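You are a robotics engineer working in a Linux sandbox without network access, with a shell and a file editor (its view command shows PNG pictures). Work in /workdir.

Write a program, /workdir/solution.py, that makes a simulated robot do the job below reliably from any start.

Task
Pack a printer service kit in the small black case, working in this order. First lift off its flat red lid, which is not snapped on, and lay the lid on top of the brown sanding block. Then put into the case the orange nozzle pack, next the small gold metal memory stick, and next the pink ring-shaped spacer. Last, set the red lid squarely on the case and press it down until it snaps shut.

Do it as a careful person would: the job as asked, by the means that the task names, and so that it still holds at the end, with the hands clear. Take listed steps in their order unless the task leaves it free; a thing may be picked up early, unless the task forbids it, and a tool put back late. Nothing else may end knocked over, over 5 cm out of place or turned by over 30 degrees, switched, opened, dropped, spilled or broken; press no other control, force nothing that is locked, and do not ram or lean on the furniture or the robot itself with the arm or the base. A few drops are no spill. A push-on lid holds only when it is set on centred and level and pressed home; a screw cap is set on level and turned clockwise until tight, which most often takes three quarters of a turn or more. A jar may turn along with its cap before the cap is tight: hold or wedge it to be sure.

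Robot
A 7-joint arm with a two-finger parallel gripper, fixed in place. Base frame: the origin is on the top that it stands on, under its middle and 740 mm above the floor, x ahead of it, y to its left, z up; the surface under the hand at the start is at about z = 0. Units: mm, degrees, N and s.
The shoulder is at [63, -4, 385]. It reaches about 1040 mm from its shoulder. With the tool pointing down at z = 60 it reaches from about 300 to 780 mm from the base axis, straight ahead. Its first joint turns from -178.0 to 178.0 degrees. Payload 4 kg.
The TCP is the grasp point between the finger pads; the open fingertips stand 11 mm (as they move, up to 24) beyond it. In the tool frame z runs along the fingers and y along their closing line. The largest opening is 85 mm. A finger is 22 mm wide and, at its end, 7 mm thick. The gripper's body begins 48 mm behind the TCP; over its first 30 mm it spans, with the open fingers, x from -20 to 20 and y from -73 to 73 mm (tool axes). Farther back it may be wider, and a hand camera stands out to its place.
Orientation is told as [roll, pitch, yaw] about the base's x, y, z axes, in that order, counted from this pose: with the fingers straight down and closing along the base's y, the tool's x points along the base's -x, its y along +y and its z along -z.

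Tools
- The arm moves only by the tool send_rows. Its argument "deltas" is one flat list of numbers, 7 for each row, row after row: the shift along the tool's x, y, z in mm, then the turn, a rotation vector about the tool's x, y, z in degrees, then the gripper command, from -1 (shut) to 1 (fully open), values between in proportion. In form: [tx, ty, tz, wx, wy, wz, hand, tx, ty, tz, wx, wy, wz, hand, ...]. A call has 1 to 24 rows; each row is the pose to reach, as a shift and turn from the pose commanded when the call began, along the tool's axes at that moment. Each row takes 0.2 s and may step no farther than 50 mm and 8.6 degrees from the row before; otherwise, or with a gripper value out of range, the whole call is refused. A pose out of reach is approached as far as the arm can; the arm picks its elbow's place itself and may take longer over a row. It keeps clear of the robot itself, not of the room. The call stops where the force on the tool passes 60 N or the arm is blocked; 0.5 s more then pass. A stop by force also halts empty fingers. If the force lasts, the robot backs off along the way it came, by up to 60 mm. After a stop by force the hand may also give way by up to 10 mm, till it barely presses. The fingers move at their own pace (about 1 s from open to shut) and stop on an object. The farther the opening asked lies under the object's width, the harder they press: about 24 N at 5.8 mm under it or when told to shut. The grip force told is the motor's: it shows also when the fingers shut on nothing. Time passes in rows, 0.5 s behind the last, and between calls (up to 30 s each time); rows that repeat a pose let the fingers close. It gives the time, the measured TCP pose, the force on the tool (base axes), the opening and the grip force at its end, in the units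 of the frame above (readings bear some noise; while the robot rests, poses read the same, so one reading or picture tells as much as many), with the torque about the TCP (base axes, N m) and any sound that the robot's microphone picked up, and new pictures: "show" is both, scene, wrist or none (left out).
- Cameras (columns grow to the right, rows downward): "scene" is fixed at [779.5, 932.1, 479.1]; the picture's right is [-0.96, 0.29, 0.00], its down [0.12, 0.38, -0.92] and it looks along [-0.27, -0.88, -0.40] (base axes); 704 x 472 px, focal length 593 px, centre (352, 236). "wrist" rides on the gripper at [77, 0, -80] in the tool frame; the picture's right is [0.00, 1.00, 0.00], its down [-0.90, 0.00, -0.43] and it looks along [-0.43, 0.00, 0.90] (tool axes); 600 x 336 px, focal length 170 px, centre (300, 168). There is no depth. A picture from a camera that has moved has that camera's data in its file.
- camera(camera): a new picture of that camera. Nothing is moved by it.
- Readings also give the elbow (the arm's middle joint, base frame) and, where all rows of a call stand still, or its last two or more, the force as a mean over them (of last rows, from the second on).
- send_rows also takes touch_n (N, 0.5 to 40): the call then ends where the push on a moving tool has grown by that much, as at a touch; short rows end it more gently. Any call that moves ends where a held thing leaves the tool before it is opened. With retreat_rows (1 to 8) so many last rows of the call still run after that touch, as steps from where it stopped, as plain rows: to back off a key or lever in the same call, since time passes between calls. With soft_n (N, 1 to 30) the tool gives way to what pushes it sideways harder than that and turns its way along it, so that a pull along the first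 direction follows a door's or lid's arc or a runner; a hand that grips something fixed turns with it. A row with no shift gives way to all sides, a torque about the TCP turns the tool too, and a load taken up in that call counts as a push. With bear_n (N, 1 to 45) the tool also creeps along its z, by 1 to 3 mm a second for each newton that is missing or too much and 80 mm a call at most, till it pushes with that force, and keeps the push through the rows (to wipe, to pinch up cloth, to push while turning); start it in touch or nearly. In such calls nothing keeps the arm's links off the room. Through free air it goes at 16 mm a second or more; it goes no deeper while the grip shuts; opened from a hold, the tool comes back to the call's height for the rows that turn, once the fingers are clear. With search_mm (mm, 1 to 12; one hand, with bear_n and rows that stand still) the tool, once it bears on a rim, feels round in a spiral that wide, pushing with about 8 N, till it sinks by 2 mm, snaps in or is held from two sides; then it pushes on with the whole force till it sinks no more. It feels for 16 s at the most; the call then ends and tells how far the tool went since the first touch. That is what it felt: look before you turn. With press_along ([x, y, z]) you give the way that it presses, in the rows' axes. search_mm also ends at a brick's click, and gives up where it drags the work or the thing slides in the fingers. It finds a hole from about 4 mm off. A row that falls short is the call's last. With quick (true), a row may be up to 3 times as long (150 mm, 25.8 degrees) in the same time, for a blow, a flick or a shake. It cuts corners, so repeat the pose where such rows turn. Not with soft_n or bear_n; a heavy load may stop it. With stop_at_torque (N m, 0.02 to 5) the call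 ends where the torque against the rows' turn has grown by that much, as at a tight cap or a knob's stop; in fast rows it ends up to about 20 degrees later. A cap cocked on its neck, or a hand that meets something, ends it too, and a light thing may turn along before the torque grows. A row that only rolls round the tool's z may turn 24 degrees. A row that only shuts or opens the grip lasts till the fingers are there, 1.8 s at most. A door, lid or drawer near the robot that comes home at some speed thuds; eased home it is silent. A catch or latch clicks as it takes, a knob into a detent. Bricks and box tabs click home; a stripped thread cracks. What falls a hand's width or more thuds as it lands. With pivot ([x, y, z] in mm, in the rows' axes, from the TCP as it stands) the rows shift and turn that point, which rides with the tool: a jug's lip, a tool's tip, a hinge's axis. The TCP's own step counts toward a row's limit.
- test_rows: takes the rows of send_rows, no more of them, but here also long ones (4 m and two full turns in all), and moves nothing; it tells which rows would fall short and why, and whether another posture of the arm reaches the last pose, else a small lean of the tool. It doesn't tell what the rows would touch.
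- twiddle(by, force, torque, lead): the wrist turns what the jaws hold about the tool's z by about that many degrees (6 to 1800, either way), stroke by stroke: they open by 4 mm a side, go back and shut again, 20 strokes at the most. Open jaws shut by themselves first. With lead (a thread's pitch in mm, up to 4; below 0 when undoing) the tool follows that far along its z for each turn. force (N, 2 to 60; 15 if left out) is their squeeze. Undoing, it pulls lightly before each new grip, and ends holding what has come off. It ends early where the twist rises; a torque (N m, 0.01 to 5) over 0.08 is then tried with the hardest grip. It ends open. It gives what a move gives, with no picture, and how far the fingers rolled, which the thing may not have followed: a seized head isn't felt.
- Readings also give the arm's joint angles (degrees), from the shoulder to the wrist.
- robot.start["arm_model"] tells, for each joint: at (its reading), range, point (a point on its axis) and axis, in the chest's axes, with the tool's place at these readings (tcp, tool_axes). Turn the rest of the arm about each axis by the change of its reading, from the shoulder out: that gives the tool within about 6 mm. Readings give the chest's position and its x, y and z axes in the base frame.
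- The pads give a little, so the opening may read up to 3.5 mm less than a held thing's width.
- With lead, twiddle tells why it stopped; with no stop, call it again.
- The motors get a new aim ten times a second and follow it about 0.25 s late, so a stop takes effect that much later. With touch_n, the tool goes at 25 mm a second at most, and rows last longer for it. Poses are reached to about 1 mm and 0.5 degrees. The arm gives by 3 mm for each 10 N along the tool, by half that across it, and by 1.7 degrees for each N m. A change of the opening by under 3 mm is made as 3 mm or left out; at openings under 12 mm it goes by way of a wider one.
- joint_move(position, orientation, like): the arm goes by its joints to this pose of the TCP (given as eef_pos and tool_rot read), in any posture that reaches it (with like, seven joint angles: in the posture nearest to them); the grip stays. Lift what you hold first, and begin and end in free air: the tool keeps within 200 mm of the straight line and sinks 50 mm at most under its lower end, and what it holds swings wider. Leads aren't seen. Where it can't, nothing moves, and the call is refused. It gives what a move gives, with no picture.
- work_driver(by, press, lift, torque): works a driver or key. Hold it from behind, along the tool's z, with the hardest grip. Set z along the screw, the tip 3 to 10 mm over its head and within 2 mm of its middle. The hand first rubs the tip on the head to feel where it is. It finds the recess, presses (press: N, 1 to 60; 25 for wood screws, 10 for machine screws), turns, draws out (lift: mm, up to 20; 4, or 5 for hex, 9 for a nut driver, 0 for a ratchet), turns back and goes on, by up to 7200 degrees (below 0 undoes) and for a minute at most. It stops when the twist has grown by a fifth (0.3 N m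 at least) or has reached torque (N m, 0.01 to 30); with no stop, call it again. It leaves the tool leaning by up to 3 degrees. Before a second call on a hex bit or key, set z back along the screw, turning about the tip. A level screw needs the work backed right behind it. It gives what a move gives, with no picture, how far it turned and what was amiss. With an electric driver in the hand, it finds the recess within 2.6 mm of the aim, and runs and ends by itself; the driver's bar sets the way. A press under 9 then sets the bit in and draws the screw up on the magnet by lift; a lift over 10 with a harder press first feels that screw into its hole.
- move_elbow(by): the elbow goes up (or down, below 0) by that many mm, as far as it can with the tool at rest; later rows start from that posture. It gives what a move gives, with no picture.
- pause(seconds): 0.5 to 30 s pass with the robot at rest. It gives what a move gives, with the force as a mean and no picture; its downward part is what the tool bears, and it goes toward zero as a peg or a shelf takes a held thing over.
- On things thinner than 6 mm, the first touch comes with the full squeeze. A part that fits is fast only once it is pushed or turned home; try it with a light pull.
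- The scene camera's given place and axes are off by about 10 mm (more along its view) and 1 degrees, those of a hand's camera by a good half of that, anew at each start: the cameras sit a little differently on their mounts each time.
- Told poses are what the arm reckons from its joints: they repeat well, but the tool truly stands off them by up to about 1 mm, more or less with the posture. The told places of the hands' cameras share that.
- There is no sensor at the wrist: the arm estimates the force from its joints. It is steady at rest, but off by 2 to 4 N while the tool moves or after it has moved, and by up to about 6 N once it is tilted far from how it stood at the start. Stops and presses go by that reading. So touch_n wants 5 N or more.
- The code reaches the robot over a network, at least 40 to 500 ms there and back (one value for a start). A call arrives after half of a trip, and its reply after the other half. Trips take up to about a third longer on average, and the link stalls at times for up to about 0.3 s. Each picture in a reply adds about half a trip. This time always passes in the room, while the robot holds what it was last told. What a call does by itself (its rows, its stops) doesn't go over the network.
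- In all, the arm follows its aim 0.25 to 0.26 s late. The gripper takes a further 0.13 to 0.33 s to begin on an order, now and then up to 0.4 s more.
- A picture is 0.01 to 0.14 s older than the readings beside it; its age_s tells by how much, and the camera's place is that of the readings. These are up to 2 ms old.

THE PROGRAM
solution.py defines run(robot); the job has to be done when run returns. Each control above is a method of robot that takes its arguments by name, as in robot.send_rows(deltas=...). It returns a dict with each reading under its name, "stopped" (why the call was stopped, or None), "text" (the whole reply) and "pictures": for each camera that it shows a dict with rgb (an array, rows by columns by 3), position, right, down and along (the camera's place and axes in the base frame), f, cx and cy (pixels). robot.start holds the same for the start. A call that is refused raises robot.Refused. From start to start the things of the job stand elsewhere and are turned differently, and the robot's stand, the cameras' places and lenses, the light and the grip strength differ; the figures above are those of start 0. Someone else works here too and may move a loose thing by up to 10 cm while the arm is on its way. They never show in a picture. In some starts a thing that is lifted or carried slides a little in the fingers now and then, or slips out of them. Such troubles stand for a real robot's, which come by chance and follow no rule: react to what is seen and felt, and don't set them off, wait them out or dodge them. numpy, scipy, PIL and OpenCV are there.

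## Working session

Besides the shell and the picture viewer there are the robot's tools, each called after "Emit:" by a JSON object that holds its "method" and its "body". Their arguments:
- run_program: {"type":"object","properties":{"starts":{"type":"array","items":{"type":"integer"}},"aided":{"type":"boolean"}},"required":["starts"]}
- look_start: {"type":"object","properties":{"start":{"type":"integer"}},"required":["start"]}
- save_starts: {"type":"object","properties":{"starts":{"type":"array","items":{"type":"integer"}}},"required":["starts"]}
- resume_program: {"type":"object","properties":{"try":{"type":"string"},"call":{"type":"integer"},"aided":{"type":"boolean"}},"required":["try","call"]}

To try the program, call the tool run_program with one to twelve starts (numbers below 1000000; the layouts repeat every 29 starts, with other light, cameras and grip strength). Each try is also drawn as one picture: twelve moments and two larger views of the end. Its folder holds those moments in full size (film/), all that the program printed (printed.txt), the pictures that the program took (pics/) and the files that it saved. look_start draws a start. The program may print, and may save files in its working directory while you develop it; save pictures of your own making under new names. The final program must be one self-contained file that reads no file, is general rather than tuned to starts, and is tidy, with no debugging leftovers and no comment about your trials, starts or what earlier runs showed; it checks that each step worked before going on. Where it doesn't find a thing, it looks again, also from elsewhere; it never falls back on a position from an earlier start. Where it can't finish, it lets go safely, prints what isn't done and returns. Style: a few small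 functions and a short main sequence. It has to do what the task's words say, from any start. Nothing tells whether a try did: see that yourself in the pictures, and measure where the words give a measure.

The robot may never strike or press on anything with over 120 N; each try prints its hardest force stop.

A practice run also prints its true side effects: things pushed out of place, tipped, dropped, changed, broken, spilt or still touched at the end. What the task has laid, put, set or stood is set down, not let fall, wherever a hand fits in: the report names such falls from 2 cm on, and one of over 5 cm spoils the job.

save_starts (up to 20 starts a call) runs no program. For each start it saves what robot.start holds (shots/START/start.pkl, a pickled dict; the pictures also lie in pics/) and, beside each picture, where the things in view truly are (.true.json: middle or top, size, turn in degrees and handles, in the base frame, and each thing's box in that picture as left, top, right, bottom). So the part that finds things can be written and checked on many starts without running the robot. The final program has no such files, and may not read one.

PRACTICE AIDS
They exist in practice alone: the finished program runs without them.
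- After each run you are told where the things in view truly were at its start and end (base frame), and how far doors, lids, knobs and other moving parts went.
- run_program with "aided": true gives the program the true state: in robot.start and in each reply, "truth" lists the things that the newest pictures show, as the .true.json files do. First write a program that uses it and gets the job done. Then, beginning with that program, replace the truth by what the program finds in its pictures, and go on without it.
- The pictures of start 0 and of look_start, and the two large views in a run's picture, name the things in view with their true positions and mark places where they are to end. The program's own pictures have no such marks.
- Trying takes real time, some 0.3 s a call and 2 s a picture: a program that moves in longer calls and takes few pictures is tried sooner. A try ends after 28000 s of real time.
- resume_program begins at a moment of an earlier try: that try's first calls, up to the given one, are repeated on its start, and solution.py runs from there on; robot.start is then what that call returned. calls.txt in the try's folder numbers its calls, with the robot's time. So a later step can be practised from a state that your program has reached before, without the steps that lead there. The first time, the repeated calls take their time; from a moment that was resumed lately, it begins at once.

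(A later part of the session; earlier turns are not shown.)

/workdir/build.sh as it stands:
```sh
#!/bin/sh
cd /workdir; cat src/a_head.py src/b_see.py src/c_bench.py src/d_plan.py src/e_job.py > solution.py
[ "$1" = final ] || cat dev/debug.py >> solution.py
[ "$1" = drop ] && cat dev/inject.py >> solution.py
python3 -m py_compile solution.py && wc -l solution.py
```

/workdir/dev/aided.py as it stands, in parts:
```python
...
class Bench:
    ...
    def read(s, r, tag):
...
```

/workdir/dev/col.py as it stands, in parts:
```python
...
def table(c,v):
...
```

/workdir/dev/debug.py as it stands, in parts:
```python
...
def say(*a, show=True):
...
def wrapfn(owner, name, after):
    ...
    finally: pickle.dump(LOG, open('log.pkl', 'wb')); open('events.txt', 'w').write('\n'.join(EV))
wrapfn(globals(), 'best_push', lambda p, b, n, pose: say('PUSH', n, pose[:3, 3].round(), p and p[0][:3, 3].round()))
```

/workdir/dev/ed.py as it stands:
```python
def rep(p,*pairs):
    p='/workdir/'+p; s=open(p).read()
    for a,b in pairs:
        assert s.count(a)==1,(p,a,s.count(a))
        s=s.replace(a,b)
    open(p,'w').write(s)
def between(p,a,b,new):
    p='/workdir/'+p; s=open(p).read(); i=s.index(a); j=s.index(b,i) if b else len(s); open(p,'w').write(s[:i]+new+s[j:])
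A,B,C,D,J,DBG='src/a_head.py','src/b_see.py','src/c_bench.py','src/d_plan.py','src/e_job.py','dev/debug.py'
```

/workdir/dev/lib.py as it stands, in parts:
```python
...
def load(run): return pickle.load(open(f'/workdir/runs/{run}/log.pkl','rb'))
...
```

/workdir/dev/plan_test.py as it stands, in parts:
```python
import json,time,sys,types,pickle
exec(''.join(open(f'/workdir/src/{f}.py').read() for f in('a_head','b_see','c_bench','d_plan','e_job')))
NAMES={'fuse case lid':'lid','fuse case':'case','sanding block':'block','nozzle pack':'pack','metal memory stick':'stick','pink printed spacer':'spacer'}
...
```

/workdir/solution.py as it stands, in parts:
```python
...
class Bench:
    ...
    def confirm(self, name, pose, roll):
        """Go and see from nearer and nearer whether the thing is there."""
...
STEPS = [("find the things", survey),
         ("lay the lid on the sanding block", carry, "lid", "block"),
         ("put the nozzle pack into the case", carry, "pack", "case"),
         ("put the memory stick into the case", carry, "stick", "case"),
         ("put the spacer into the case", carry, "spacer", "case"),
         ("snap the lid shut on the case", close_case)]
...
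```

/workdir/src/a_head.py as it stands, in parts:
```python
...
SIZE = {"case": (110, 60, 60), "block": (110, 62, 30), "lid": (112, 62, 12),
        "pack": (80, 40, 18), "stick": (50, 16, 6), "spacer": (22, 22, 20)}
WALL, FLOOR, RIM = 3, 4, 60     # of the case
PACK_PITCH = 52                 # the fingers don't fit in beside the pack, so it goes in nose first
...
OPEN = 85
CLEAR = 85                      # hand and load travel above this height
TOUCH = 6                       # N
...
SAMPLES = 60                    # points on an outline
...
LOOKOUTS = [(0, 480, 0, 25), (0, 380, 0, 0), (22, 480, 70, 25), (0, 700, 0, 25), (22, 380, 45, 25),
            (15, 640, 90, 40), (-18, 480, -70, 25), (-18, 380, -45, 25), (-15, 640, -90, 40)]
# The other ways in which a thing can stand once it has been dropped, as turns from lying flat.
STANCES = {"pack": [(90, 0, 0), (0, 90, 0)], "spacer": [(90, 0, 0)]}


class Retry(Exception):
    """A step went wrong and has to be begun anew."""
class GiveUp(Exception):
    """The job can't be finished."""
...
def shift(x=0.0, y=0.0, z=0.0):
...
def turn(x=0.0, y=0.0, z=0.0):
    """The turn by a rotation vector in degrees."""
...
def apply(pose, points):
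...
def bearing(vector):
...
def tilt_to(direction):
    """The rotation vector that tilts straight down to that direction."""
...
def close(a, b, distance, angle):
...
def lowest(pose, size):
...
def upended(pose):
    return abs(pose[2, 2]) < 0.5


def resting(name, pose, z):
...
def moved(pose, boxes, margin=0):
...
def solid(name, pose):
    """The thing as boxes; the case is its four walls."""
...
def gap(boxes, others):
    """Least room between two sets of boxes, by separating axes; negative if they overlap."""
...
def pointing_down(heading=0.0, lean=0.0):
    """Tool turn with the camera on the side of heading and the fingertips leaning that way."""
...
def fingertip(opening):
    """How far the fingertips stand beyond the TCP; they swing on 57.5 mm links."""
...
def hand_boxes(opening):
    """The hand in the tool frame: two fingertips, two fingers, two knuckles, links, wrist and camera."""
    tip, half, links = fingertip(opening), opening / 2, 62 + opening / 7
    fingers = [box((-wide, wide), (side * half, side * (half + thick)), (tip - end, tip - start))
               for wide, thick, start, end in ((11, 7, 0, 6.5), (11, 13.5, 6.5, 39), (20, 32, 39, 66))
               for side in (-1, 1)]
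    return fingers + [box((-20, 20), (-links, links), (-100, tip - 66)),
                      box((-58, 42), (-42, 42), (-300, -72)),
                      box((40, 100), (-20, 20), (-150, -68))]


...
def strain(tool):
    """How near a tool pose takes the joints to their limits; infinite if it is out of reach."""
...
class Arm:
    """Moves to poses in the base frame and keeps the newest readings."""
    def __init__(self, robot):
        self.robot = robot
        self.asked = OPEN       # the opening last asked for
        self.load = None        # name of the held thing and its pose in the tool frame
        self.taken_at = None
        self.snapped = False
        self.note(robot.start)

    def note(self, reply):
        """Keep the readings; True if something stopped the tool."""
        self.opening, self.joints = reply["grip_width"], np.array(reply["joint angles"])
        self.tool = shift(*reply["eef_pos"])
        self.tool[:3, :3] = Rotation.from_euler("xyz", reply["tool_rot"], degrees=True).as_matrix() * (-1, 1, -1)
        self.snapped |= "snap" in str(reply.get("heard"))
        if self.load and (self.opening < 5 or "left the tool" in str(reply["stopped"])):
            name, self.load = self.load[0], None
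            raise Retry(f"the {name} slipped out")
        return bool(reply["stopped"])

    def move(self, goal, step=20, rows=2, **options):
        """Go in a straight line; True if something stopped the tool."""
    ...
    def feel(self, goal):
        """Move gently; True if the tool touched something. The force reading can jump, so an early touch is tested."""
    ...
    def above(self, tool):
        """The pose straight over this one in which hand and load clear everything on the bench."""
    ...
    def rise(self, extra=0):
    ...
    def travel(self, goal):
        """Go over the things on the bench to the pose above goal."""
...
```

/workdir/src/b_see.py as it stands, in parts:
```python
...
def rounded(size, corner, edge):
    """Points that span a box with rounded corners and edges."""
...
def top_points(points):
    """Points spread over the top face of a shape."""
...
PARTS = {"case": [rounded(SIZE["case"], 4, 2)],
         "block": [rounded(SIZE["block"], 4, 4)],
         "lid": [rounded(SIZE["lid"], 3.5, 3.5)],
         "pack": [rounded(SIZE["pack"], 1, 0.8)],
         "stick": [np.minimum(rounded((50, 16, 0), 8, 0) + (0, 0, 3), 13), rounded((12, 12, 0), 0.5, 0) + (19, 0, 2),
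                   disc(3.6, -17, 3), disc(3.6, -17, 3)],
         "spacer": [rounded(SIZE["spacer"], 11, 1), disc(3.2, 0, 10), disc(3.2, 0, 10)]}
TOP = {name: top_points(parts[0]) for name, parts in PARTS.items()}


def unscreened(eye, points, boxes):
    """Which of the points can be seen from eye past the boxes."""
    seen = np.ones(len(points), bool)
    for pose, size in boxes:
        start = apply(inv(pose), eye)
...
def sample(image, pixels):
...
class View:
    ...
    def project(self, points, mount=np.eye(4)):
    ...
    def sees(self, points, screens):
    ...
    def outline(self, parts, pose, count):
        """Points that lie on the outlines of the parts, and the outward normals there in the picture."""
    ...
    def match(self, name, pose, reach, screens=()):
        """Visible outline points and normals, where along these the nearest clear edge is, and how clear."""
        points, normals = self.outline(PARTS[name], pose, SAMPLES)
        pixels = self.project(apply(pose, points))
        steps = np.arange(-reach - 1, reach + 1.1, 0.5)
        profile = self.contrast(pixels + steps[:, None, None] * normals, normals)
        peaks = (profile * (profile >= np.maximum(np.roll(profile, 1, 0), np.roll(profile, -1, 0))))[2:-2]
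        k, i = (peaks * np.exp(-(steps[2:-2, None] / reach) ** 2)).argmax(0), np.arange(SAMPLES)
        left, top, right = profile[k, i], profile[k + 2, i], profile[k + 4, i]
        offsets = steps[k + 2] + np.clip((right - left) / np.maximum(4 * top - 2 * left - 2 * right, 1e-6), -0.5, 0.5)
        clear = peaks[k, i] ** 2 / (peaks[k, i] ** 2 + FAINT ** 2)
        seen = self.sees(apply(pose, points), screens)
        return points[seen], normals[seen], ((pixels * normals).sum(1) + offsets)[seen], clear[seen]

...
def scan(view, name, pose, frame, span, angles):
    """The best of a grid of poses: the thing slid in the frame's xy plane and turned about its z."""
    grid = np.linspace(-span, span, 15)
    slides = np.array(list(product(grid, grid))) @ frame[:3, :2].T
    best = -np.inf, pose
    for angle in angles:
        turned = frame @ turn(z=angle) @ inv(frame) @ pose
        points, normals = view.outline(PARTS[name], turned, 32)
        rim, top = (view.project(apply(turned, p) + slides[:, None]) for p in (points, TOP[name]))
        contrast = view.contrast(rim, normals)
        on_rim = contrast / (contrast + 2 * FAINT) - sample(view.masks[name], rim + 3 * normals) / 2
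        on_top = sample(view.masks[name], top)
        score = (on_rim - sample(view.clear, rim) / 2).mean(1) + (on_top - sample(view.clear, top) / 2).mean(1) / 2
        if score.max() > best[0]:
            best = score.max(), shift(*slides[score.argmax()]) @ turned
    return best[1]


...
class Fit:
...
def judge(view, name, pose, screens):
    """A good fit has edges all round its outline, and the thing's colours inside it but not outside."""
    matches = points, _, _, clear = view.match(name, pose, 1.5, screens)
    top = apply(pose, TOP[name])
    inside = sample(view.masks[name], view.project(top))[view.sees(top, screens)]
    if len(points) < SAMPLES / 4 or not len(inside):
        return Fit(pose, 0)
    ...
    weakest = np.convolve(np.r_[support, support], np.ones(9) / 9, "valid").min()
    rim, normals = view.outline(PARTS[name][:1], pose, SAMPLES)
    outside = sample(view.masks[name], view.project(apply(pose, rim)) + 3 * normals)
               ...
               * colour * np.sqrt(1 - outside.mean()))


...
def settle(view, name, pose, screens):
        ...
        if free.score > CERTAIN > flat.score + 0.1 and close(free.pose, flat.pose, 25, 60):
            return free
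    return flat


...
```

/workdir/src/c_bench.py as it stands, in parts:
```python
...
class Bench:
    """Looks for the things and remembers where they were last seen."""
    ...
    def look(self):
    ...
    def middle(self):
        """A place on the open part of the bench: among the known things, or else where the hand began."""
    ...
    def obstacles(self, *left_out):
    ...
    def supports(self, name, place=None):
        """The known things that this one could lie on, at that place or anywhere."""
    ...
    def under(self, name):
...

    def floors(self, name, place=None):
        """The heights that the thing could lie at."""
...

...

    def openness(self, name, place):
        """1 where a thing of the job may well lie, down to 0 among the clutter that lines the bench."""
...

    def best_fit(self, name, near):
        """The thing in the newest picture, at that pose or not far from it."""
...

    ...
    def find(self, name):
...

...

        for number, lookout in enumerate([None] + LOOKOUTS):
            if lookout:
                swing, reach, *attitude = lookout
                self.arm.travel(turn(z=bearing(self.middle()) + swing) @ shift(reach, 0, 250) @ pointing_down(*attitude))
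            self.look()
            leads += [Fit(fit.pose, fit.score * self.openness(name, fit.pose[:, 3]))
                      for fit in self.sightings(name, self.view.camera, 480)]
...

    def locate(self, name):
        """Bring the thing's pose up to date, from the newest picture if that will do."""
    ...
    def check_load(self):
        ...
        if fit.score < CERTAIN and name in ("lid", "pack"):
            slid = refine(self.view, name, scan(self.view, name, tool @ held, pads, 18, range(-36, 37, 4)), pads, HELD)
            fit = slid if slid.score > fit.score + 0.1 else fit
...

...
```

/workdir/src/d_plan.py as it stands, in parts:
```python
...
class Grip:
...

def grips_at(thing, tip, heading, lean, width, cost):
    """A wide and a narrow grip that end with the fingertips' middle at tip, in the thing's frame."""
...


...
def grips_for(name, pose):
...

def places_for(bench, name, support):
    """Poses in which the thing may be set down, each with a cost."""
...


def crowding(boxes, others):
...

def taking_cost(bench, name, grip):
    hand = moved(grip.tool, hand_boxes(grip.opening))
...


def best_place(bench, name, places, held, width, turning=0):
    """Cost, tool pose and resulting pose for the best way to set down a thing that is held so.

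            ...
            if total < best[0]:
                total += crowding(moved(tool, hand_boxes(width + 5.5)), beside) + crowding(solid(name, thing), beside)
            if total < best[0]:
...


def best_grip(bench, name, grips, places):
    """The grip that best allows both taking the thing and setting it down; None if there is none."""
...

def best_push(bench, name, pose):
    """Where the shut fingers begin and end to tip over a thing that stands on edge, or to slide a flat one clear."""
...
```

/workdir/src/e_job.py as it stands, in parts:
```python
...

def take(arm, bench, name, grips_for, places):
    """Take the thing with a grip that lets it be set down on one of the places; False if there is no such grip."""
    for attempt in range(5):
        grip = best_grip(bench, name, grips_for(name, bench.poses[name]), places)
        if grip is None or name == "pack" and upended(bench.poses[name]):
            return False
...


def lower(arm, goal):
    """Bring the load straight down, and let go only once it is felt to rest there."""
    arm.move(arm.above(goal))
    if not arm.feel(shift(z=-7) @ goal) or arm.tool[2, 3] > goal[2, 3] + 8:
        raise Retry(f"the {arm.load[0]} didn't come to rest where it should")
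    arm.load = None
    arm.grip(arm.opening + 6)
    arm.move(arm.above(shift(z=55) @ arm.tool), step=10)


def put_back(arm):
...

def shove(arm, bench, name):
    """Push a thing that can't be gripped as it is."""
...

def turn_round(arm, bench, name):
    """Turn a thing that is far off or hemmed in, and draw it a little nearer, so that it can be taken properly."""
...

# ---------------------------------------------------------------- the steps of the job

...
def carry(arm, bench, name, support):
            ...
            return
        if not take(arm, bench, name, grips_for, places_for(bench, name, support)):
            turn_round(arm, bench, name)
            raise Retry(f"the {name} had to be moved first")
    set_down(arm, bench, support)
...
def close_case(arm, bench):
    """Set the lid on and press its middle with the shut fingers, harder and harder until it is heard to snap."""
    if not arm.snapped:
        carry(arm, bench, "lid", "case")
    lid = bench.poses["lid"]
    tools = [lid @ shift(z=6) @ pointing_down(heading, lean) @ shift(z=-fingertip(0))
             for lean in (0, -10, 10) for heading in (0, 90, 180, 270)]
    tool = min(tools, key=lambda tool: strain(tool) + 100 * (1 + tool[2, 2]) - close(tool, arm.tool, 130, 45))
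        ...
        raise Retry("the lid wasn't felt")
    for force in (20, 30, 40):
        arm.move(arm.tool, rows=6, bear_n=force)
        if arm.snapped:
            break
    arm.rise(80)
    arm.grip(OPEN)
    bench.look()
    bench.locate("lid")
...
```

View /tmp/o.png

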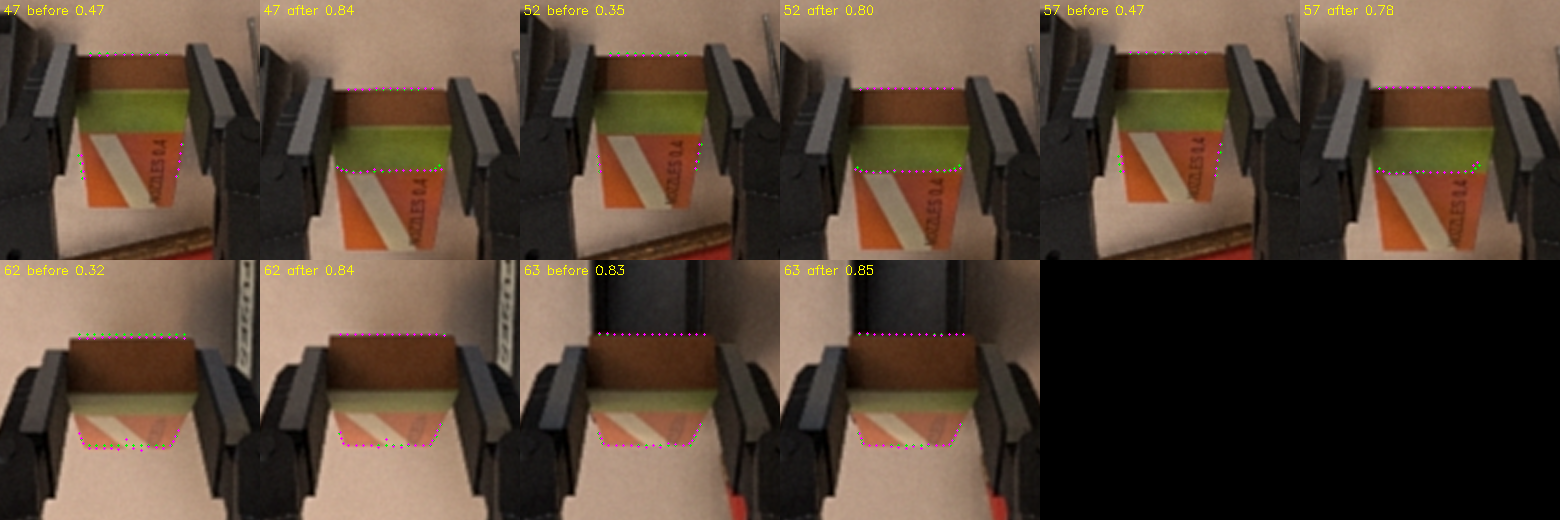

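```bash
cd /workdir; cp -r src old/src_020; cd dev; python3 - <<'E'
from ed import *
rep(A,('''STANCES = {"pack": [(90, 0, 0), (0, 90, 0)], "spacer": [(90, 0, 0)]}
''','''STANCES = {"pack": [(90, 0, 0), (0, 90, 0)], "stick": [(90, 0, 0)], "spacer": [(90, 0, 0)]}
# Tilts from which a thing settles flat when it is let go.
SETTLING = [(0, 0, 0)] + [side * np.array(tilt) for tilt in ((45, 0, 0), (0, 25, 0), (0, 45, 0), (0, 65, 0))
                          for side in (-1, 1)]
'''),
('''    return abs(pose[2, 2]) < 0.5
''','''    return np.abs(pose[2, :3]).argmax() != 2


def upright(name, pose):
    """The thing's pose and size with its axes renamed, so that z points up and x along the longer side."""
    up = np.abs(pose[2, :3]).argmax()
    order = [*np.delete(range(3), up), up]
    frame = pose[:, order + [3]] * (1, 1, np.sign(pose[2, up]), 1)
    frame[:3, 1] = np.cross(frame[:3, 2], frame[:3, 0])
    return frame, np.take(SIZE[name], order)
'''),
("(-links, links), (-100, tip - 66))","(-links, links), (-100, -48))"),
('''        self.snapped = False
''','''        self.dropped = set()
        self.snapped = False
'''),
('''            name, self.load = self.load[0], None
''','''            name, self.load = self.load[0], None
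            self.dropped.add(name)
'''))
rep(B,('''TOP = {name: top_points(parts[0]) for name, parts in PARTS.items()}
''','''TOP = {name: top_points(parts[0]) for name, parts in PARTS.items()}
STICK_ON_EDGE = [rounded(SIZE["stick"], 6, 0.5)]


def parts_of(name, pose):
    return STICK_ON_EDGE if name == "stick" and upended(pose) else PARTS[name]
'''),
("points, normals = self.outline(PARTS[name], pose, SAMPLES)","points, normals = self.outline(parts_of(name, pose), pose, SAMPLES)"),
("view.outline(PARTS[name], turned, 32)","view.outline(parts_of(name, pose), turned, 32)"),
("view.outline(PARTS[name][:1], pose, SAMPLES)","view.outline(parts_of(name, pose)[:1], pose, SAMPLES)"),
('''            return free
''','''            return Fit(flat.pose, free.score) if close(free.pose, flat.pose, 8, 6) else free
'''))
between(C,'    def openness','    def best_fit','''    def bare(self, place, reach):
        """For the points round a place that the newest picture shows, whether they are bare table."""
        around = np.array([(place[0] + x, place[1] + y, 0) for x, y in product(np.linspace(-reach, reach, 13), repeat=2)])
        return sample(self.view.masks["table"], self.view.project(around))[self.view.sees(around, self.obstacles())]

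    def openness(self, name, place):
        """1 where a thing of the job may well lie, down to 0 among the clutter that lines the bench."""
        bare = self.bare(place, 120)
        return 1 if self.supports(name, place) else min(1, 2 * bare.sum() / max(len(bare), 30))

    def look_from(self, swing, reach, roll, lean):
        self.arm.travel(turn(z=bearing(self.middle()) + swing) @ shift(reach, 0, 250) @ pointing_down(roll, lean))
        self.look()

    def free_spot(self):
        """The barest place on the table that is within easy reach."""
        self.look_from(*LOOKOUTS[1])
        spots = [turn(z=bearing(self.middle()) + swing) @ shift(reach)
                 for swing in range(-40, 41, 4) for reach in range(440, 681, 30)]
        return max(spots, key=lambda spot: self.bare(spot[:, 3], 85).sum() + self.bare(spot[:, 3], 140).sum() / 4)

''')
rep(C,('''            if lookout:
                swing, reach, *attitude = lookout
                self.arm.travel(turn(z=bearing(self.middle()) + swing) @ shift(reach, 0, 250) @ pointing_down(*attitude))
            self.look()
''','''            if lookout:
                self.look_from(*lookout)
            else:
                self.look()
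'''),
("pads, 18, range(-36, 37, 4))","pads, 10, range(-20, 21, 4))"))
between(D,'def grips_at','def places_for','''def grips_at(thing, tips, width, cost):
    """A wide and a narrow grip that end with the middle of the fingertips at that pose."""
    tool = tips @ shift(z=-fingertip(width))
    return [Grip(thing, tool, width, min(OPEN, width + 20), cost), Grip(thing, tool, width, min(OPEN, width + 8), cost + 1)]


def plain_grips(name, pose, headings, leans, offsets=(0,)):
    """Grips from above: across the thing at headings 0 and 180, else along it. Offsets are shares of its size."""
    frame, (*sides, height) = upright(name, pose)
    for heading, lean, offset in product(headings, leans, offsets):
        lengthwise, slope = heading % 180 == 90, np.sin(np.radians(lean))
        length, width = sides[::-1] if lengthwise else sides
        tip = shift(offset * length + 8 * slope, 0, max(1, height - 13) - height / 2 + 11 * abs(slope))
        if width < OPEN:
            yield from grips_at(pose, frame @ turn(z=heading) @ tip @ pointing_down(0, lean), width,
                                2 * lengthwise + 5 * abs(offset) + abs(lean) / 25)


def tail_grips(pack):
    """Grips on the pack's tail that leave the fingertips just over the rim when its nose is on the case's floor."""
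    length, width, height = SIZE["pack"]
    pitch = np.radians(PACK_PITCH)
    for yaw, lean, heading in product((0, 180), (50, 42, 34, 26, 18, 10, 0), (0, 180)):
        slope, thing = np.radians(lean), pack @ turn(z=yaw)
        up = 2.5 + 22 * np.sin(slope)           # the fingertips' front corner, from the pack's underside
        back = (RIM + 1.5 - FLOOR - up * np.cos(pitch)) / np.sin(pitch)
        tip = shift(length / 2 - back - 11 * np.cos(slope), 0, up - 11 * np.sin(slope) - height / 2)
        yield from grips_at(thing, thing @ tip @ pointing_down(heading, -lean if heading else lean), width,
                            abs(lean - 42) / 12)


def packing_grips(name, pose):
    """The grips that suit the job; there are none on a pack or stick that stands on edge."""
    if name == "spacer":
        yaws = bearing(pose[:, 2]) + np.array([90, 0]) if upended(pose) else range(0, 180, 20)
        return [grip for yaw in yaws
                for grip in plain_grips(name, shift(*pose[:3, 3]) @ turn(z=yaw), (0, 180), (0, -12, 12, 24, 36))]
    if upended(pose):
        return []
    if name == "pack":
        return tail_grips(pose)
    leans = (0, -8, 8, -16, 16, 28) if name == "lid" else (0, -15, 15, -26, 26)
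    return plain_grips(name, pose, (0, 180), leans, (0, -0.2, 0.2))


def any_grips(name, pose):
    """Grips from all sides; the more the hand leans, the nearer to its end it takes the thing."""
    return [grip for lean in range(-60, 61, 10)
            for grip in plain_grips(name, pose, range(0, 360, 90), [lean], [-lean / 200])]


''')
between(D,'def taking_cost','def best_place','''def hand_cost(tool, opening, others, margin=0):
    """How near the hand comes to the table and to the other things."""
    hand = moved(tool, hand_boxes(opening), margin)
    heights = [lowest(*part) + margin for part in hand[4:]]
    return np.inf if min(heights) < 15 else max(0, 50 - min(heights[3:])) / 10 + crowding(hand, others)


def taking_cost(bench, name, grip):
    repeats = sum(close(grip.tool, old.tool, 8, 15) and grip.opening == old.opening for old in bench.tried)
    return (grip.cost + strain(grip.tool) + strain(shift(z=CLEAR) @ grip.tool) + 2 * repeats
            + hand_cost(grip.tool, grip.opening, bench.beside(name), margin=1))


''')
rep(D,("crowding(moved(tool, hand_boxes(width + 5.5)), beside)","hand_cost(tool, width + 5.5, beside)"))
between(D,'def best_push',None,'''def best_press(bench, name):
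    """The best tool pose that has the shut fingertips on the middle of the thing's top."""
    frame, size = upright(name, bench.poses[name])
    top = shift(*apply(frame, size * (0, 0, 0.5))) @ turn(z=bearing(frame[:, 0]))
    tools = [top @ pointing_down(heading, lean) @ shift(z=-fingertip(0))
             for lean in (0, -10, 10, 25) for heading in range(0, 360, 90)]
    return min(tools, key=lambda tool: strain(tool) + 100 * (1 + tool[2, 2]) - close(tool, bench.arm.tool, 130, 45)
               + hand_cost(tool, 0, bench.beside(name)))
''')
rep(C,('''    def floors(self''','''    def beside(self, name):
        return self.obstacles(name, *self.under(name))

    def floors(self'''))
rep(J,("def take(arm, bench, name, grips_for, places):","def take(arm, bench, name, grips, places):"),
("best_grip(bench, name, grips_for(name, bench.poses[name]), places)","best_grip(bench, name, grips(name, bench.poses[name]), places)"),
(''' or name == "pack" and upended(bench.poses[name]):''',":"),
('''    arm.grip(arm.opening + 6)
    arm.move(arm.above(shift(z=55) @ arm.tool), step=10)
''','''    arm.grip(arm.opening + 6)
'''),
('''            lower(arm, goal)
            bench.poses[name] = pose
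''','''            lower(arm, goal)
            bench.poses[name] = pose
            arm.move(arm.above(shift(z=55) @ arm.tool), step=10)
'''),
('''        if not take(arm, bench, name, grips_for, places_for(bench, name, support)):
            turn_round(arm, bench, name)
''','''        if not take(arm, bench, name, packing_grips, places_for(bench, name, support)):
            if not lay_out(arm, bench, name):
                drag(arm, bench, name)
'''))
between(J,'def shove','# ---------------------------------------------------------------- the steps','''def lay_out(arm, bench, name, flip=0):
    """Move a thing that can't be used as it lies to a free spot, to settle flat there; False if no grip allows it."""
    spot = bench.free_spot()
    places = [(resting(name, spot @ turn(z=yaw) @ turn(*tilt) @ turn(x=flip), 0), norm(tilt) / 10)
              for yaw, tilt in product(range(0, 360, 30), SETTLING)]
    if not take(arm, bench, name, any_grips, places):
        return False
    _, goal, _ = best_place(bench, name, places, arm.load[1], arm.opening)
    if goal is None:
        put_back(arm)
        raise Retry(f"the {name} can't be laid out as it is held")
    arm.travel(goal)
    lower(arm, goal)
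    arm.move(arm.tool @ shift(z=-30), step=5)
    arm.rise(60)
    return True


def touch_top(arm, bench, name):
    """Bring the shut fingertips down on the thing."""
    tool = best_press(bench, name)
    if strain(tool) == np.inf:
        raise GiveUp(f"the {name} is out of reach")
    arm.grip(0)
    arm.travel(shift(z=20) @ tool)
    if not arm.feel(shift(z=-5) @ tool):
        del bench.poses[name]
        raise Retry(f"the {name} wasn't felt")


def drag(arm, bench, name):
    """Draw a thing that no grip fits on away from what hems it in."""
    touch_top(arm, bench, name)
    others, pose = bench.beside(name), bench.poses.pop(name)
    steps = [shift(*45 * turn(z=heading)[:2, 0]) for heading in range(0, 360, 20)]
    step = max(steps, key=lambda step: min(gap(solid(name, step @ pose), others), 25) - strain(step @ arm.tool)
               - norm((step @ pose)[:2, 3] - bench.middle()) / 20)
    bench.taken.add(name)
    arm.move(step @ arm.tool, step=4, bear_n=TOUCH)
    arm.rise(60)


''')
between(J,'''    lid = bench.poses["lid"]
    tools''','''    for force in''','''    touch_top(arm, bench, "lid")
''')
rep(J,('''    if not arm.snapped:
        raise Retry("the lid didn't snap shut")
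''','''    if not arm.snapped:
        if "lid" in arm.dropped:        # it may have landed upside down, and its two faces look alike
            lay_out(arm, bench, "lid", flip=180)
        raise Retry("the lid didn't snap shut")
'''),
('''    if not arm.snapped:
        carry(arm, bench, "lid", "case")
''','''    if not arm.snapped or "lid" not in bench.poses:
        carry(arm, bench, "lid", "case")
'''))
rep(J,('''    if not arm.snapped or "lid" not in bench.poses:
        carry(arm, bench, "lid", "case")
''','''    if arm.snapped:
        bench.locate("lid")
    else:
        carry(arm, bench, "lid", "case")
'''))
s=open('/workdir/'+DBG).read(); s=s[:s.index("wrapfn(globals(), 'best_push'")]
s+="""wrapfn(Bench, 'free_spot', lambda p, b: say('SPOT', p[:2, 3].round()))
wrapfn(globals(), 'drag', lambda p, a, b, n: say('DRAGGED', n))
"""
open('/workdir/'+DBG,'w').write(s)
E
cd ..; ./build.sh; cat dev/plan_test.py
```

```text
1113 solution.py
import json,time,sys,types,pickle
exec(''.join(open(f'/workdir/src/{f}.py').read() for f in('a_head','b_see','c_bench','d_plan','e_job')))
NAMES={'fuse case lid':'lid','fuse case':'case','sanding block':'block','nozzle pack':'pack','metal memory stick':'stick','pink printed spacer':'spacer'}
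for s in range(29):
    d=pickle.load(open(f'shots/{s}/start.pkl','rb')); arm=Arm(types.SimpleNamespace(start=d)); b=Bench(arm)
    if s<3: print((tool_at(arm.joints)-arm.tool).round(2)[:3].tolist(), (tool_at(posture(arm.tool))-arm.tool).round(2).max())
    for t in json.load(open(f'shots/{s}/pics/000_scene.true.json'))['things']:
        if t['name'] in NAMES: b.poses[NAMES[t['name']]]=shift(*t['centre'])@turn(z=t['yaw'])
    o=[];t0=time.time()
    for name,sup in (('lid','block'),('pack','case'),('stick','case'),('spacer','case'),('lid','case')):
        pl=places_for(b,name,sup); gr=best_grip(b,name,grips_for(name,b.poses[name]),pl)
        if not gr: o.append(name+' NONE'); b.poses[name]=resting(name,b.poses['case']@shift(20*(name=='stick')),4+18*(name=='stick')); continue
        held=inv(gr.tool)@gr.thing; c=taking_cost(b,name,gr)
        del b.poses[name]; c2,tool,th=best_place(b,name,pl,held,gr.width)
        o.append(f"{name[:3]} {c:.0f}+{c2:.0f} w{gr.width}/{gr.opening} l{norm(tilt_to(gr.tool[:3,2])):.0f}>{norm(tilt_to(tool[:3,2])):.0f}"+(str((inv(b.poses['case'])@th)[:2,3].round().astype(int)) if name[0]=='s' else ''))
        b.poses[name]=th if name!='pack' else resting(name,b.poses['case'],4)
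    print(s,'|'.join(o),f'{time.time()-t0:.0f}s')
```

```bash
cd /workdir; cat > dev/plan_test.py <<'E'
import json,time,sys,types,pickle
exec(''.join(open(f'/workdir/src/{f}.py').read() for f in('a_head','b_see','c_bench','d_plan','e_job')))
NAMES={'fuse case lid':'lid','fuse case':'case','sanding block':'block','nozzle pack':'pack','metal memory stick':'stick','pink printed spacer':'spacer'}
def lay(b,name,flip=0,r=520):
    spot=turn(z=bearing(b.poses['case'][:,3])+25)@shift(r)
    keep=dict(b.poses)
    for n in list(b.poses):
        if n!=name and n!='case' and norm((b.poses[n]-spot)[:2,3])<130: del b.poses[n]
    pl=[(resting(name,spot@turn(z=yaw)@turn(*tilt)@turn(x=flip),0),norm(tilt)/10) for yaw,tilt in product(range(0,360,30),SETTLING)]
    gr=best_grip(b,name,any_grips(name,b.poses[name]),pl)
    if not gr: b.poses=keep; return 'NONE'
    held=inv(gr.tool)@gr.thing; c=taking_cost(b,name,gr); del b.poses[name]; c2,tool,th=best_place(b,name,pl,held,gr.width); b.poses=keep
    return f"{c:.0f}+{c2:.0f} w{gr.width} l{norm(tilt_to(gr.tool[:3,2])):.0f}>{norm(tilt_to(tool[:3,2])):.0f} t{np.degrees(np.arccos(abs((tool@held)[2,2]))):.0f}"
for s in map(int,sys.argv[1:]):
    d=pickle.load(open(f'shots/{s}/start.pkl','rb')); arm=Arm(types.SimpleNamespace(start=d)); b=Bench(arm)
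    for t in json.load(open(f'shots/{s}/pics/000_scene.true.json'))['things']:
        if t['name'] in NAMES: b.poses[NAMES[t['name']]]=shift(*t['centre'])@turn(z=t['yaw'])
    o=[];t0=time.time()
    o.append('flip '+lay(b,'lid',180))
    if s%7==0:
        for n,st in (('pack',(90,0,0)),('pack',(0,90,0)),('stick',(90,0,0))):
            p=b.poses[n]; b.poses[n]=resting(n,p@turn(*st),0); o.append(n+' '+lay(b,n)); b.poses[n]=p
    for name,sup in (('lid','block'),('pack','case'),('stick','case'),('spacer','case'),('lid','case')):
        pl=places_for(b,name,sup); gr=best_grip(b,name,packing_grips(name,b.poses[name]),pl)
        if not gr: o.append(name+' LAY '+lay(b,name)); b.poses[name]=resting(name,b.poses['case']@shift(20*(name=='stick')),4+18*(name=='stick')); continue
        held=inv(gr.tool)@gr.thing; c=taking_cost(b,name,gr)
        del b.poses[name]; c2,tool,th=best_place(b,name,pl,held,gr.width)
        o.append(f"{c:.0f}+{c2:.0f}")
        b.poses[name]=th if name!='pack' else resting(name,b.poses['case'],4)
    print(s,'|'.join(o),f'press {norm(tilt_to(best_press(b,"lid")[:3,2])):.0f}',f'{time.time()-t0:.0f}s',flush=True)
E
export OMP_NUM_THREADS=1; (timeout 500 python3 dev/plan_test.py $(seq 0 14) > /tmp/p1 2>&1 &  timeout 500 python3 dev/plan_test.py $(seq 15 28) > /tmp/p2 2>&1; wait); cat /tmp/p1 /tmp/p2
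```

```text
0 flip 4+7 w62 l50>65 t65|pack 2+5 w18 l20>48 t45|pack 4+5 w40 l20>65 t45|stick 6+9 w6 l40>54 t65|1+0|1+2|1+2|1+1|1+1 press 0 6s
1 flip 4+7 w62 l50>65 t65|1+0|2+1|0+2|1+1|1+1 press 0 3s
2 flip 3+7 w62 l50>65 t65|0+0|1+1|0+1|1+2|0+0 press 0 2s
3 flip 3+7 w62 l50>65 t65|1+0|1+1|0+2|1+1|1+0 press 0 2s
4 flip 3+7 w62 l50>65 t65|1+0|2+1|4+3|1+2|0+1 press 0 2s
5 flip 4+7 w62 l50>65 t65|0+1|1+1|stick LAY 2+0 w50 l0>0 t0|1+2|1+0 press 0 2s
6 flip 4+7 w62 l60>55 t65|0+0|1+1|0+2|1+2|0+0 press 0 2s
7 flip 4+7 w62 l50>65 t65|pack NONE|pack 2+5 w18 l30>52 t45|stick 3+5 w50 l10>35 t45|1+0|pack LAY 4+0 w80 l30>30 t0|0+2|1+2|1+0 press 0 6s
8 flip 4+7 w62 l50>65 t65|1+0|2+2|1+2|1+1|1+1 press 0 4s
9 flip 4+7 w62 l50>65 t65|1+0|5+2|0+2|1+1|0+1 press 0 3s
10 flip 3+8 w62 l40>75 t65|0+1|1+1|1+1|1+2|1+0 press 0 2s
11 flip 3+7 w62 l50>65 t65|0+0|2+1|1+1|1+2|0+0 press 0 2s
12 flip 3+8 w62 l40>75 t65|1+2|1+1|1+1|1+2|1+0 press 0 2s
13 flip 4+7 w62 l50>65 t65|1+0|6+2|1+2|1+1|0+1 press 0 2s
14 flip 4+7 w62 l50>65 t65|pack 1+5 w18 l0>45 t45|pack 0+5 w18 l0>45 t45|stick 3+5 w50 l10>35 t45|1+1|2+1|1+2|1+2|1+1 press 0 5s
15 flip 3+8 w62 l40>75 t65|0+0|2+1|2+1|1+2|0+0 press 0 3s
16 flip 4+7 w62 l60>55 t65|1+1|3+1|1+2|1+2|1+0 press 0 4s
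17 flip 3+7 w62 l50>65 t65|0+1|3+2|1+1|0+2|1+0 press 0 2s
18 flip 4+7 w62 l60>55 t65|1+0|1+1|0+1|1+2|1+0 press 0 2s
19 flip 3+7 w62 l50>65 t65|1+1|1+1|0+2|1+2|1+1 press 0 2s
20 flip 3+8 w62 l40>75 t65|0+0|1+1|1+1|1+2|1+0 press 0 2s
21 flip 4+7 w62 l60>55 t65|pack 4+6 w18 l50>57 t45|pack 6+1 w40 l50>40 t0|stick 14+5 w50 l40>5 t45|0+1|1+1|0+2|1+2|1+0 press 0 4s
22 flip NONE|1+0|2+1|1+2|1+2|1+0 press 0 2s
23 flip 3+8 w62 l40>75 t65|1+0|1+1|2+3|1+2|1+0 press 0 2s
24 flip 3+8 w62 l40>75 t65|0+2|3+1|1+2|0+2|2+0 press 0 2s
25 flip 3+8 w62 l40>75 t65|1+0|2+1|0+1|1+2|1+0 press 0 2s
26 flip 4+7 w62 l50>65 t65|1+0|1+2|0+2|1+1|0+1 press 0 2s
27 flip 3+8 w62 l40>75 t65|1+0|2+1|1+2|0+2|1+0 press 0 2s
28 flip 4+7 w62 l50>65 t65|pack 3+6 w18 l30>52 t45|pack 5+6 w18 l50>63 t45|stick 4+5 w50 l10>35 t45|1+0|1+1|0+2|0+1|0+1 press 0 7s
```

```bash
cd /workdir; sed -i 's/(0, 45, 0), (0, 65, 0))/(0, 45, 0), (0, 65, 0), (0, 75, 0))/' src/a_head.py; OMP_NUM_THREADS=1 python3 dev/plan_test.py 22; cat > dev/try_flip.py <<'E'

def _flip(arm, bench):
    lay_out(arm, bench, "lid", flip=180); arm.dropped.add("lid"); bench.locate("lid"); t = ST['truth']['lid']; say('flipped', t['centre'], t['tilt'])
def _drag(arm, bench, name):
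    bench.confirm(name, bench.poses[name], 0); a = ST['truth'][name]['centre']; drag(arm, bench, name); bench.locate(name); t = ST['truth'][name]; say('drag', name, np.subtract(t['centre'], a), t['tilt'])
STEPS[1:-1] = [('', _flip)] + [('', _drag, n) for n in ('lid', 'stick', 'spacer')]
E
./build.sh; cat dev/try_flip.py >> solution.py
```

```text
22 flip 2+9 w62 l30>75 t75|1+0|2+1|1+2|1+2|1+0 press 0 4s
1113 solution.py
```

Emit:
{"method": "run_program", "body": {"starts": [22,1,10,6], "aided": true}}

```text
start 22: the program ran to its end; ended at 162 s after 84 calls; force stops 0; side effects: none; picture: runs/021_start22/film.png
truly, at the start (base frame, mm): fuse case lid middle [430.0, -313.0, 67.0], turned 155.0 degrees; sanding block middle [166.0, -221.0, 15.0], turned 116.0 degrees; nozzle pack middle [654.0, -118.0, 9.0], turned 50.0 degrees; fuse case middle [430.0, -313.0, 30.0], turned 155.0 degrees; metal memory stick middle [226.0, 208.0, 3.0], turned -7.0 degrees; pink printed spacer middle [514.0, -265.0, 10.0], turned -5.0 degrees; sponge middle [247.0, -106.0, 16.0]
truly, at the end (base frame, mm): fuse case lid middle [394.0, -121.0, 6.0], turned 15.0 degrees; sanding block middle [166.0, -221.0, 15.0], turned 116.0 degrees; nozzle pack middle [654.0, -118.0, 9.0], turned 50.0 degrees; fuse case middle [430.0, -313.0, 30.0], turned 155.0 degrees; metal memory stick middle [226.0, 208.0, 3.0], turned -7.0 degrees; pink printed spacer middle [514.0, -265.0, 10.0], turned -5.0 degrees; sponge middle [247.0, -106.0, 16.0]; tweezer leaf middle [249.0, -370.0, 4.0], turned to -0.0 degrees (shut 0.0, open 4.0); steel tweezers middle [250.0, -363.0, 4.0], turned 121.0 degrees; wire brush middle [93.0, -331.0, 20.0], turned 136.0 degrees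; grey printed bracket middle [239.0, -454.0, 18.0], turned -77.0 degrees; pink printed cube middle [354.0, -478.0, 13.0], turned 71.0 degrees; microfibre cloth middle [20.0, -13.0, 3.0], its own corners [[245.0, -1.0, 3.0], [10.0, 210.0, 4.0], [-204.0, -23.0, 3.0], [31.0, -238.0, 5.0]], 100% lying open
truly, parts that move: tweezer leaf turns from 0 (shut) to 4 (open) degrees: -0 at the start, -0 to -0 on the way, -0 at the end
98 SPOT [ 425. -113.]
146 RETRY the hand was stopped on its way up
162 SPOT [439.  34.]
 *step)
    ~~~~~~~^^^^^^^^^^^^^^^^^^^
  File "solution.py", line 1024, in persist
    return step(arm, bench, *arguments)
  File "solution.py", line 1116, in _flip
    lay_out(arm, bench, "lid", flip=180); arm.dropped.add("lid"); bench.locate("lid"); t = ST['truth']['lid']; say('flipped', t['centre'], t['tilt'])
    ~~~~~~~^^^^^^^^^^^^^^^^^^^^^^^^^^^^^
  File "solution.py", line 922, in lay_out
    if not take(arm, bench, name, any_grips, places):
           ~~~~^^^^^^^^^^^^^^^^^^^^^^^^^^^^^^^^^^^^^
  File "solution.py", line 848, in take
    grip = best_grip(bench, name, grips(name, bench.poses[name]), places)
                                              ~~~~~~~~~~~^^^^^^
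KeyError: 'lid'

start 1: the program ran to its end; ended at 120 s after 69 calls; force stops 0; side effects: fuse case/cap is still touched; picture: runs/021_start1/film.png
truly, at the start (base frame, mm): fuse case lid middle [363.0, 228.0, 67.0], turned -57.0 degrees; sanding block middle [381.0, 68.0, 15.0], turned -62.0 degrees; nozzle pack middle [708.0, 428.0, 9.0], turned 170.0 degrees; fuse case middle [362.0, 228.0, 30.0], turned -57.0 degrees; metal memory stick middle [414.0, 406.0, 3.0], turned -171.0 degrees; pink printed spacer middle [470.0, 124.0, 10.0], turned 34.0 degrees; steel tweezers middle [434.0, -30.0, 4.0], turned 166.0 degrees; tweezer leaf middle [437.0, -36.0, 4.0], turned to -0.0 degrees (shut 0.0, open 4.0); pink printed cube middle [588.0, -38.0, 13.0], turned 116.0 degrees; grey printed bracket middle [490.0, -102.0, 18.0], turned -32.0 degrees; sponge middle [250.0, 150.0, 16.0]; blue printed gear middle [585.0, -100.0, 10.0], turned 79.0 degrees; cross screwdriver middle [480.0, -170.0, 15.0], turned -178.0 degrees; wire brush middle [300.0, -118.0, 20.0], turned -179.0 degrees; blue printed hook middle [651.0, -73.0, 8.0], turned -106.0 degrees; green printed cube middle [710.0, -15.0, 13.0], turned -143.0 degrees
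truly, at the end (base frame, mm): fuse case lid middle [323.0, 174.0, 211.0], turned 29.0 degrees; sanding block middle [381.0, 68.0, 15.0], turned -62.0 degrees; nozzle pack middle [708.0, 428.0, 9.0], turned 170.0 degrees; fuse case middle [362.0, 228.0, 30.0], turned -57.0 degrees; metal memory stick middle [414.0, 406.0, 3.0], turned -171.0 degrees; pink printed spacer middle [470.0, 124.0, 10.0], turned 34.0 degrees; sponge middle [250.0, 150.0, 16.0]; tweezer leaf middle [437.0, -36.0, 4.0], turned to -0.0 degrees (shut 0.0, open 4.0); steel tweezers middle [434.0, -30.0, 4.0], turned 166.0 degrees; wire brush middle [300.0, -118.0, 20.0], turned -179.0 degrees; grey printed bracket middle [490.0, -102.0, 18.0], turned -32.0 degrees; pink printed cube middle [588.0, -38.0, 13.0], turned 116.0 degrees; microfibre cloth middle [23.0, 55.0, 3.0], its own corners [[174.0, 222.0, 3.0], [-142.0, 205.0, 4.0], [-128.0, -111.0, 3.0], [190.0, -96.0, 5.0]], 100% lying open; blue printed gear middle [585.0, -100.0, 10.0], turned 79.0 degrees
truly, parts that move: tweezer leaf turns from 0 (shut) to 4 (open) degrees: -0 at the start, -0 to -0 on the way, -0 at the end
78 SPOT [214. 384.]
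111 REFUSED joint_move it found no way there; nothing moved [101.  36.   0. 135. -98. -40.   7.] [116.  61.   0. 141. -76. -69. -24.]
120 SPOT [218. 382.]
 *step)
    ~~~~~~~^^^^^^^^^^^^^^^^^^^
  File "solution.py", line 1024, in persist
    return step(arm, bench, *arguments)
  File "solution.py", line 1116, in _flip
    lay_out(arm, bench, "lid", flip=180); arm.dropped.add("lid"); bench.locate("lid"); t = ST['truth']['lid']; say('flipped', t['centre'], t['tilt'])
    ~~~~~~~^^^^^^^^^^^^^^^^^^^^^^^^^^^^^
  File "solution.py", line 922, in lay_out
    if not take(arm, bench, name, any_grips, places):
           ~~~~^^^^^^^^^^^^^^^^^^^^^^^^^^^^^^^^^^^^^
  File "solution.py", line 848, in take
    grip = best_grip(bench, name, grips(name, bench.poses[name]), places)
                                              ~~~~~~~~~~~^^^^^^
KeyError: 'lid'

start 10: the program ran to its end; ended at 121 s after 64 calls; force stops 0; side effects: fuse case/cap is still touched; picture: runs/021_start10/film.png
truly, at the start (base frame, mm): fuse case lid middle [424.0, 225.0, 67.0], turned -134.0 degrees; sanding block middle [519.0, 73.0, 15.0], turned -79.0 degrees; nozzle pack middle [505.0, 411.0, 9.0], turned 3.0 degrees; fuse case middle [425.0, 226.0, 30.0], turned -134.0 degrees; metal memory stick middle [341.0, 425.0, 3.0], turned 150.0 degrees; pink printed spacer middle [406.0, 320.0, 10.0], turned -36.0 degrees; steel tweezers middle [434.0, -30.0, 4.0], turned 166.0 degrees; tweezer leaf middle [437.0, -36.0, 4.0], turned to -0.0 degrees (shut 0.0, open 4.0); grey printed bracket middle [490.0, -102.0, 18.0], turned -32.0 degrees; pink printed cube middle [588.0, -38.0, 13.0], turned 116.0 degrees; blue printed gear middle [585.0, -100.0, 10.0], turned 79.0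 degrees; cross screwdriver middle [480.0, -170.0, 15.0], turned -178.0 degrees; blue printed hook middle [651.0, -73.0, 8.0], turned -106.0 degrees; wire brush middle [300.0, -118.0, 20.0], turned -179.0 degrees; green printed cube middle [710.0, -15.0, 13.0], turned -143.0 degrees; hex key middle [670.0, -165.0, 3.0], turned -175.0 degrees
truly, at the end (base frame, mm): fuse case lid middle [306.0, 202.0, 216.0], turned -146.0 degrees; sanding block middle [519.0, 73.0, 15.0], turned -79.0 degrees; nozzle pack middle [505.0, 411.0, 9.0], turned 3.0 degrees; fuse case middle [424.0, 225.0, 30.0], turned -134.0 degrees; metal memory stick middle [341.0, 425.0, 3.0], turned 150.0 degrees; pink printed spacer middle [406.0, 320.0, 10.0], turned -36.0 degrees; sponge middle [250.0, 150.0, 16.0]; tweezer leaf middle [437.0, -36.0, 4.0], turned to -0.0 degrees (shut 0.0, open 4.0); steel tweezers middle [434.0, -30.0, 4.0], turned 166.0 degrees; wire brush middle [300.0, -118.0, 20.0], turned -179.0 degrees; microfibre cloth middle [23.0, 55.0, 3.0], its own corners [[173.0, 222.0, 3.0], [-142.0, 205.0, 4.0], [-128.0, -111.0, 3.0], [190.0, -96.0, 5.0]], 100% lying open; grey printed bracket middle [490.0, -102.0, 18.0], turned -32.0 degrees; pink printed cube middle [588.0, -38.0, 13.0], turned 116.0 degrees
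truly, parts that move: tweezer leaf turns from 0 (shut) to 4 (open) degrees: -0 at the start, -0 to -0 on the way, -0 at the end
82 SPOT [242. 368.]
112 REFUSED joint_move it found no way there; nothing moved [  96.   34.   -1.  119. -112.  -16.   33.] [ 101.   34.    0.  124. -115.  -34.   31.]
121 SPOT [236. 371.]
 *step)
    ~~~~~~~^^^^^^^^^^^^^^^^^^^
  File "solution.py", line 1024, in persist
    return step(arm, bench, *arguments)
  File "solution.py", line 1116, in _flip
    lay_out(arm, bench, "lid", flip=180); arm.dropped.add("lid"); bench.locate("lid"); t = ST['truth']['lid']; say('flipped', t['centre'], t['tilt'])
    ~~~~~~~^^^^^^^^^^^^^^^^^^^^^^^^^^^^^
  File "solution.py", line 922, in lay_out
    if not take(arm, bench, name, any_grips, places):
           ~~~~^^^^^^^^^^^^^^^^^^^^^^^^^^^^^^^^^^^^^
  File "solution.py", line 848, in take
    grip = best_grip(bench, name, grips(name, bench.poses[name]), places)
                                              ~~~~~~~~~~~^^^^^^
KeyError: 'lid'

start 6: the program ran to its end; ended at 139 s after 72 calls; force stops 0; side effects: fuse case/cap is still touched; picture: runs/021_start6/film.png
truly, at the start (base frame, mm): fuse case lid middle [449.0, 362.0, 67.0], turned 180.0 degrees; sanding block middle [462.0, 145.0, 15.0], turned 48.0 degrees; nozzle pack middle [687.0, 361.0, 9.0], turned -141.0 degrees; fuse case middle [450.0, 362.0, 30.0], turned 180.0 degrees; metal memory stick middle [378.0, 521.0, 3.0], turned -160.0 degrees; pink printed spacer middle [595.0, 529.0, 10.0], turned 165.0 degrees; pink printed cube middle [588.0, 12.0, 13.0], turned 116.0 degrees; blue printed gear middle [585.0, -50.0, 10.0], turned 79.0 degrees; grey printed bracket middle [490.0, -52.0, 18.0],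 turned -32.0 degrees; blue printed hook middle [651.0, -23.0, 8.0], turned -106.0 degrees; cross screwdriver middle [480.0, -120.0, 15.0], turned -178.0 degrees; steel tweezers middle [434.0, 20.0, 4.0], turned 166.0 degrees; tweezer leaf middle [437.0, 14.0, 4.0], turned to -0.0 degrees (shut 0.0, open 4.0); white printed spacer middle [698.0, -66.0, 10.0], turned 42.0 degrees; hex key middle [670.0, -115.0, 3.0], turned -175.0 degrees; green printed cube middle [710.0, 35.0, 13.0], turned -143.0 degrees
truly, at the end (base frame, mm): fuse case lid middle [310.0, 231.0, 204.0], turned -143.0 degrees; sanding block middle [462.0, 145.0, 15.0], turned 48.0 degrees; nozzle pack middle [687.0, 361.0, 9.0], turned -141.0 degrees; fuse case middle [449.0, 361.0, 30.0], turned 180.0 degrees; metal memory stick middle [378.0, 521.0, 3.0], turned -160.0 degrees; pink printed spacer middle [595.0, 529.0, 10.0], turned 165.0 degrees; sponge middle [250.0, 200.0, 16.0]; tweezer leaf middle [437.0, 14.0, 4.0], turned to -0.0 degrees (shut 0.0, open 4.0); steel tweezers middle [434.0, 20.0, 4.0], turned 166.0 degrees; wire brush middle [300.0, -68.0, 20.0], turned -179.0 degrees; microfibre cloth middle [23.0, 105.0, 3.0], its own corners [[174.0, 272.0, 3.0], [-142.0, 255.0, 4.0], [-128.0, -61.0, 3.0], [190.0, -46.0, 5.0]], 100% lying open; grey printed bracket middle [490.0, -52.0, 18.0], turned -32.0 degrees; pink printed cube middle [588.0, 12.0, 13.0], turned 116.0 degrees
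truly, parts that move: tweezer leaf turns from 0 (shut) to 4 (open) degrees: -0 at the start, -0 to -0 on the way, -0 at the end
107 SPOT [156. 411.]
135 REFUSED joint_move it found no way there; nothing moved [ 98.  31.   2. 115.  -1.  27.   2.] [102.  31.   0. 113.  14.  41.   8.]
139 SPOT [130. 420.]
 *step)
    ~~~~~~~^^^^^^^^^^^^^^^^^^^
  File "solution.py", line 1024, in persist
    return step(arm, bench, *arguments)
  File "solution.py", line 1116, in _flip
    lay_out(arm, bench, "lid", flip=180); arm.dropped.add("lid"); bench.locate("lid"); t = ST['truth']['lid']; say('flipped', t['centre'], t['tilt'])
    ~~~~~~~^^^^^^^^^^^^^^^^^^^^^^^^^^^^^
  File "solution.py", line 922, in lay_out
    if not take(arm, bench, name, any_grips, places):
           ~~~~^^^^^^^^^^^^^^^^^^^^^^^^^^^^^^^^^^^^^
  File "solution.py", line 848, in take
    grip = best_grip(bench, name, grips(name, bench.poses[name]), places)
                                              ~~~~~~~~~~~^^^^^^
KeyError: 'lid'
```

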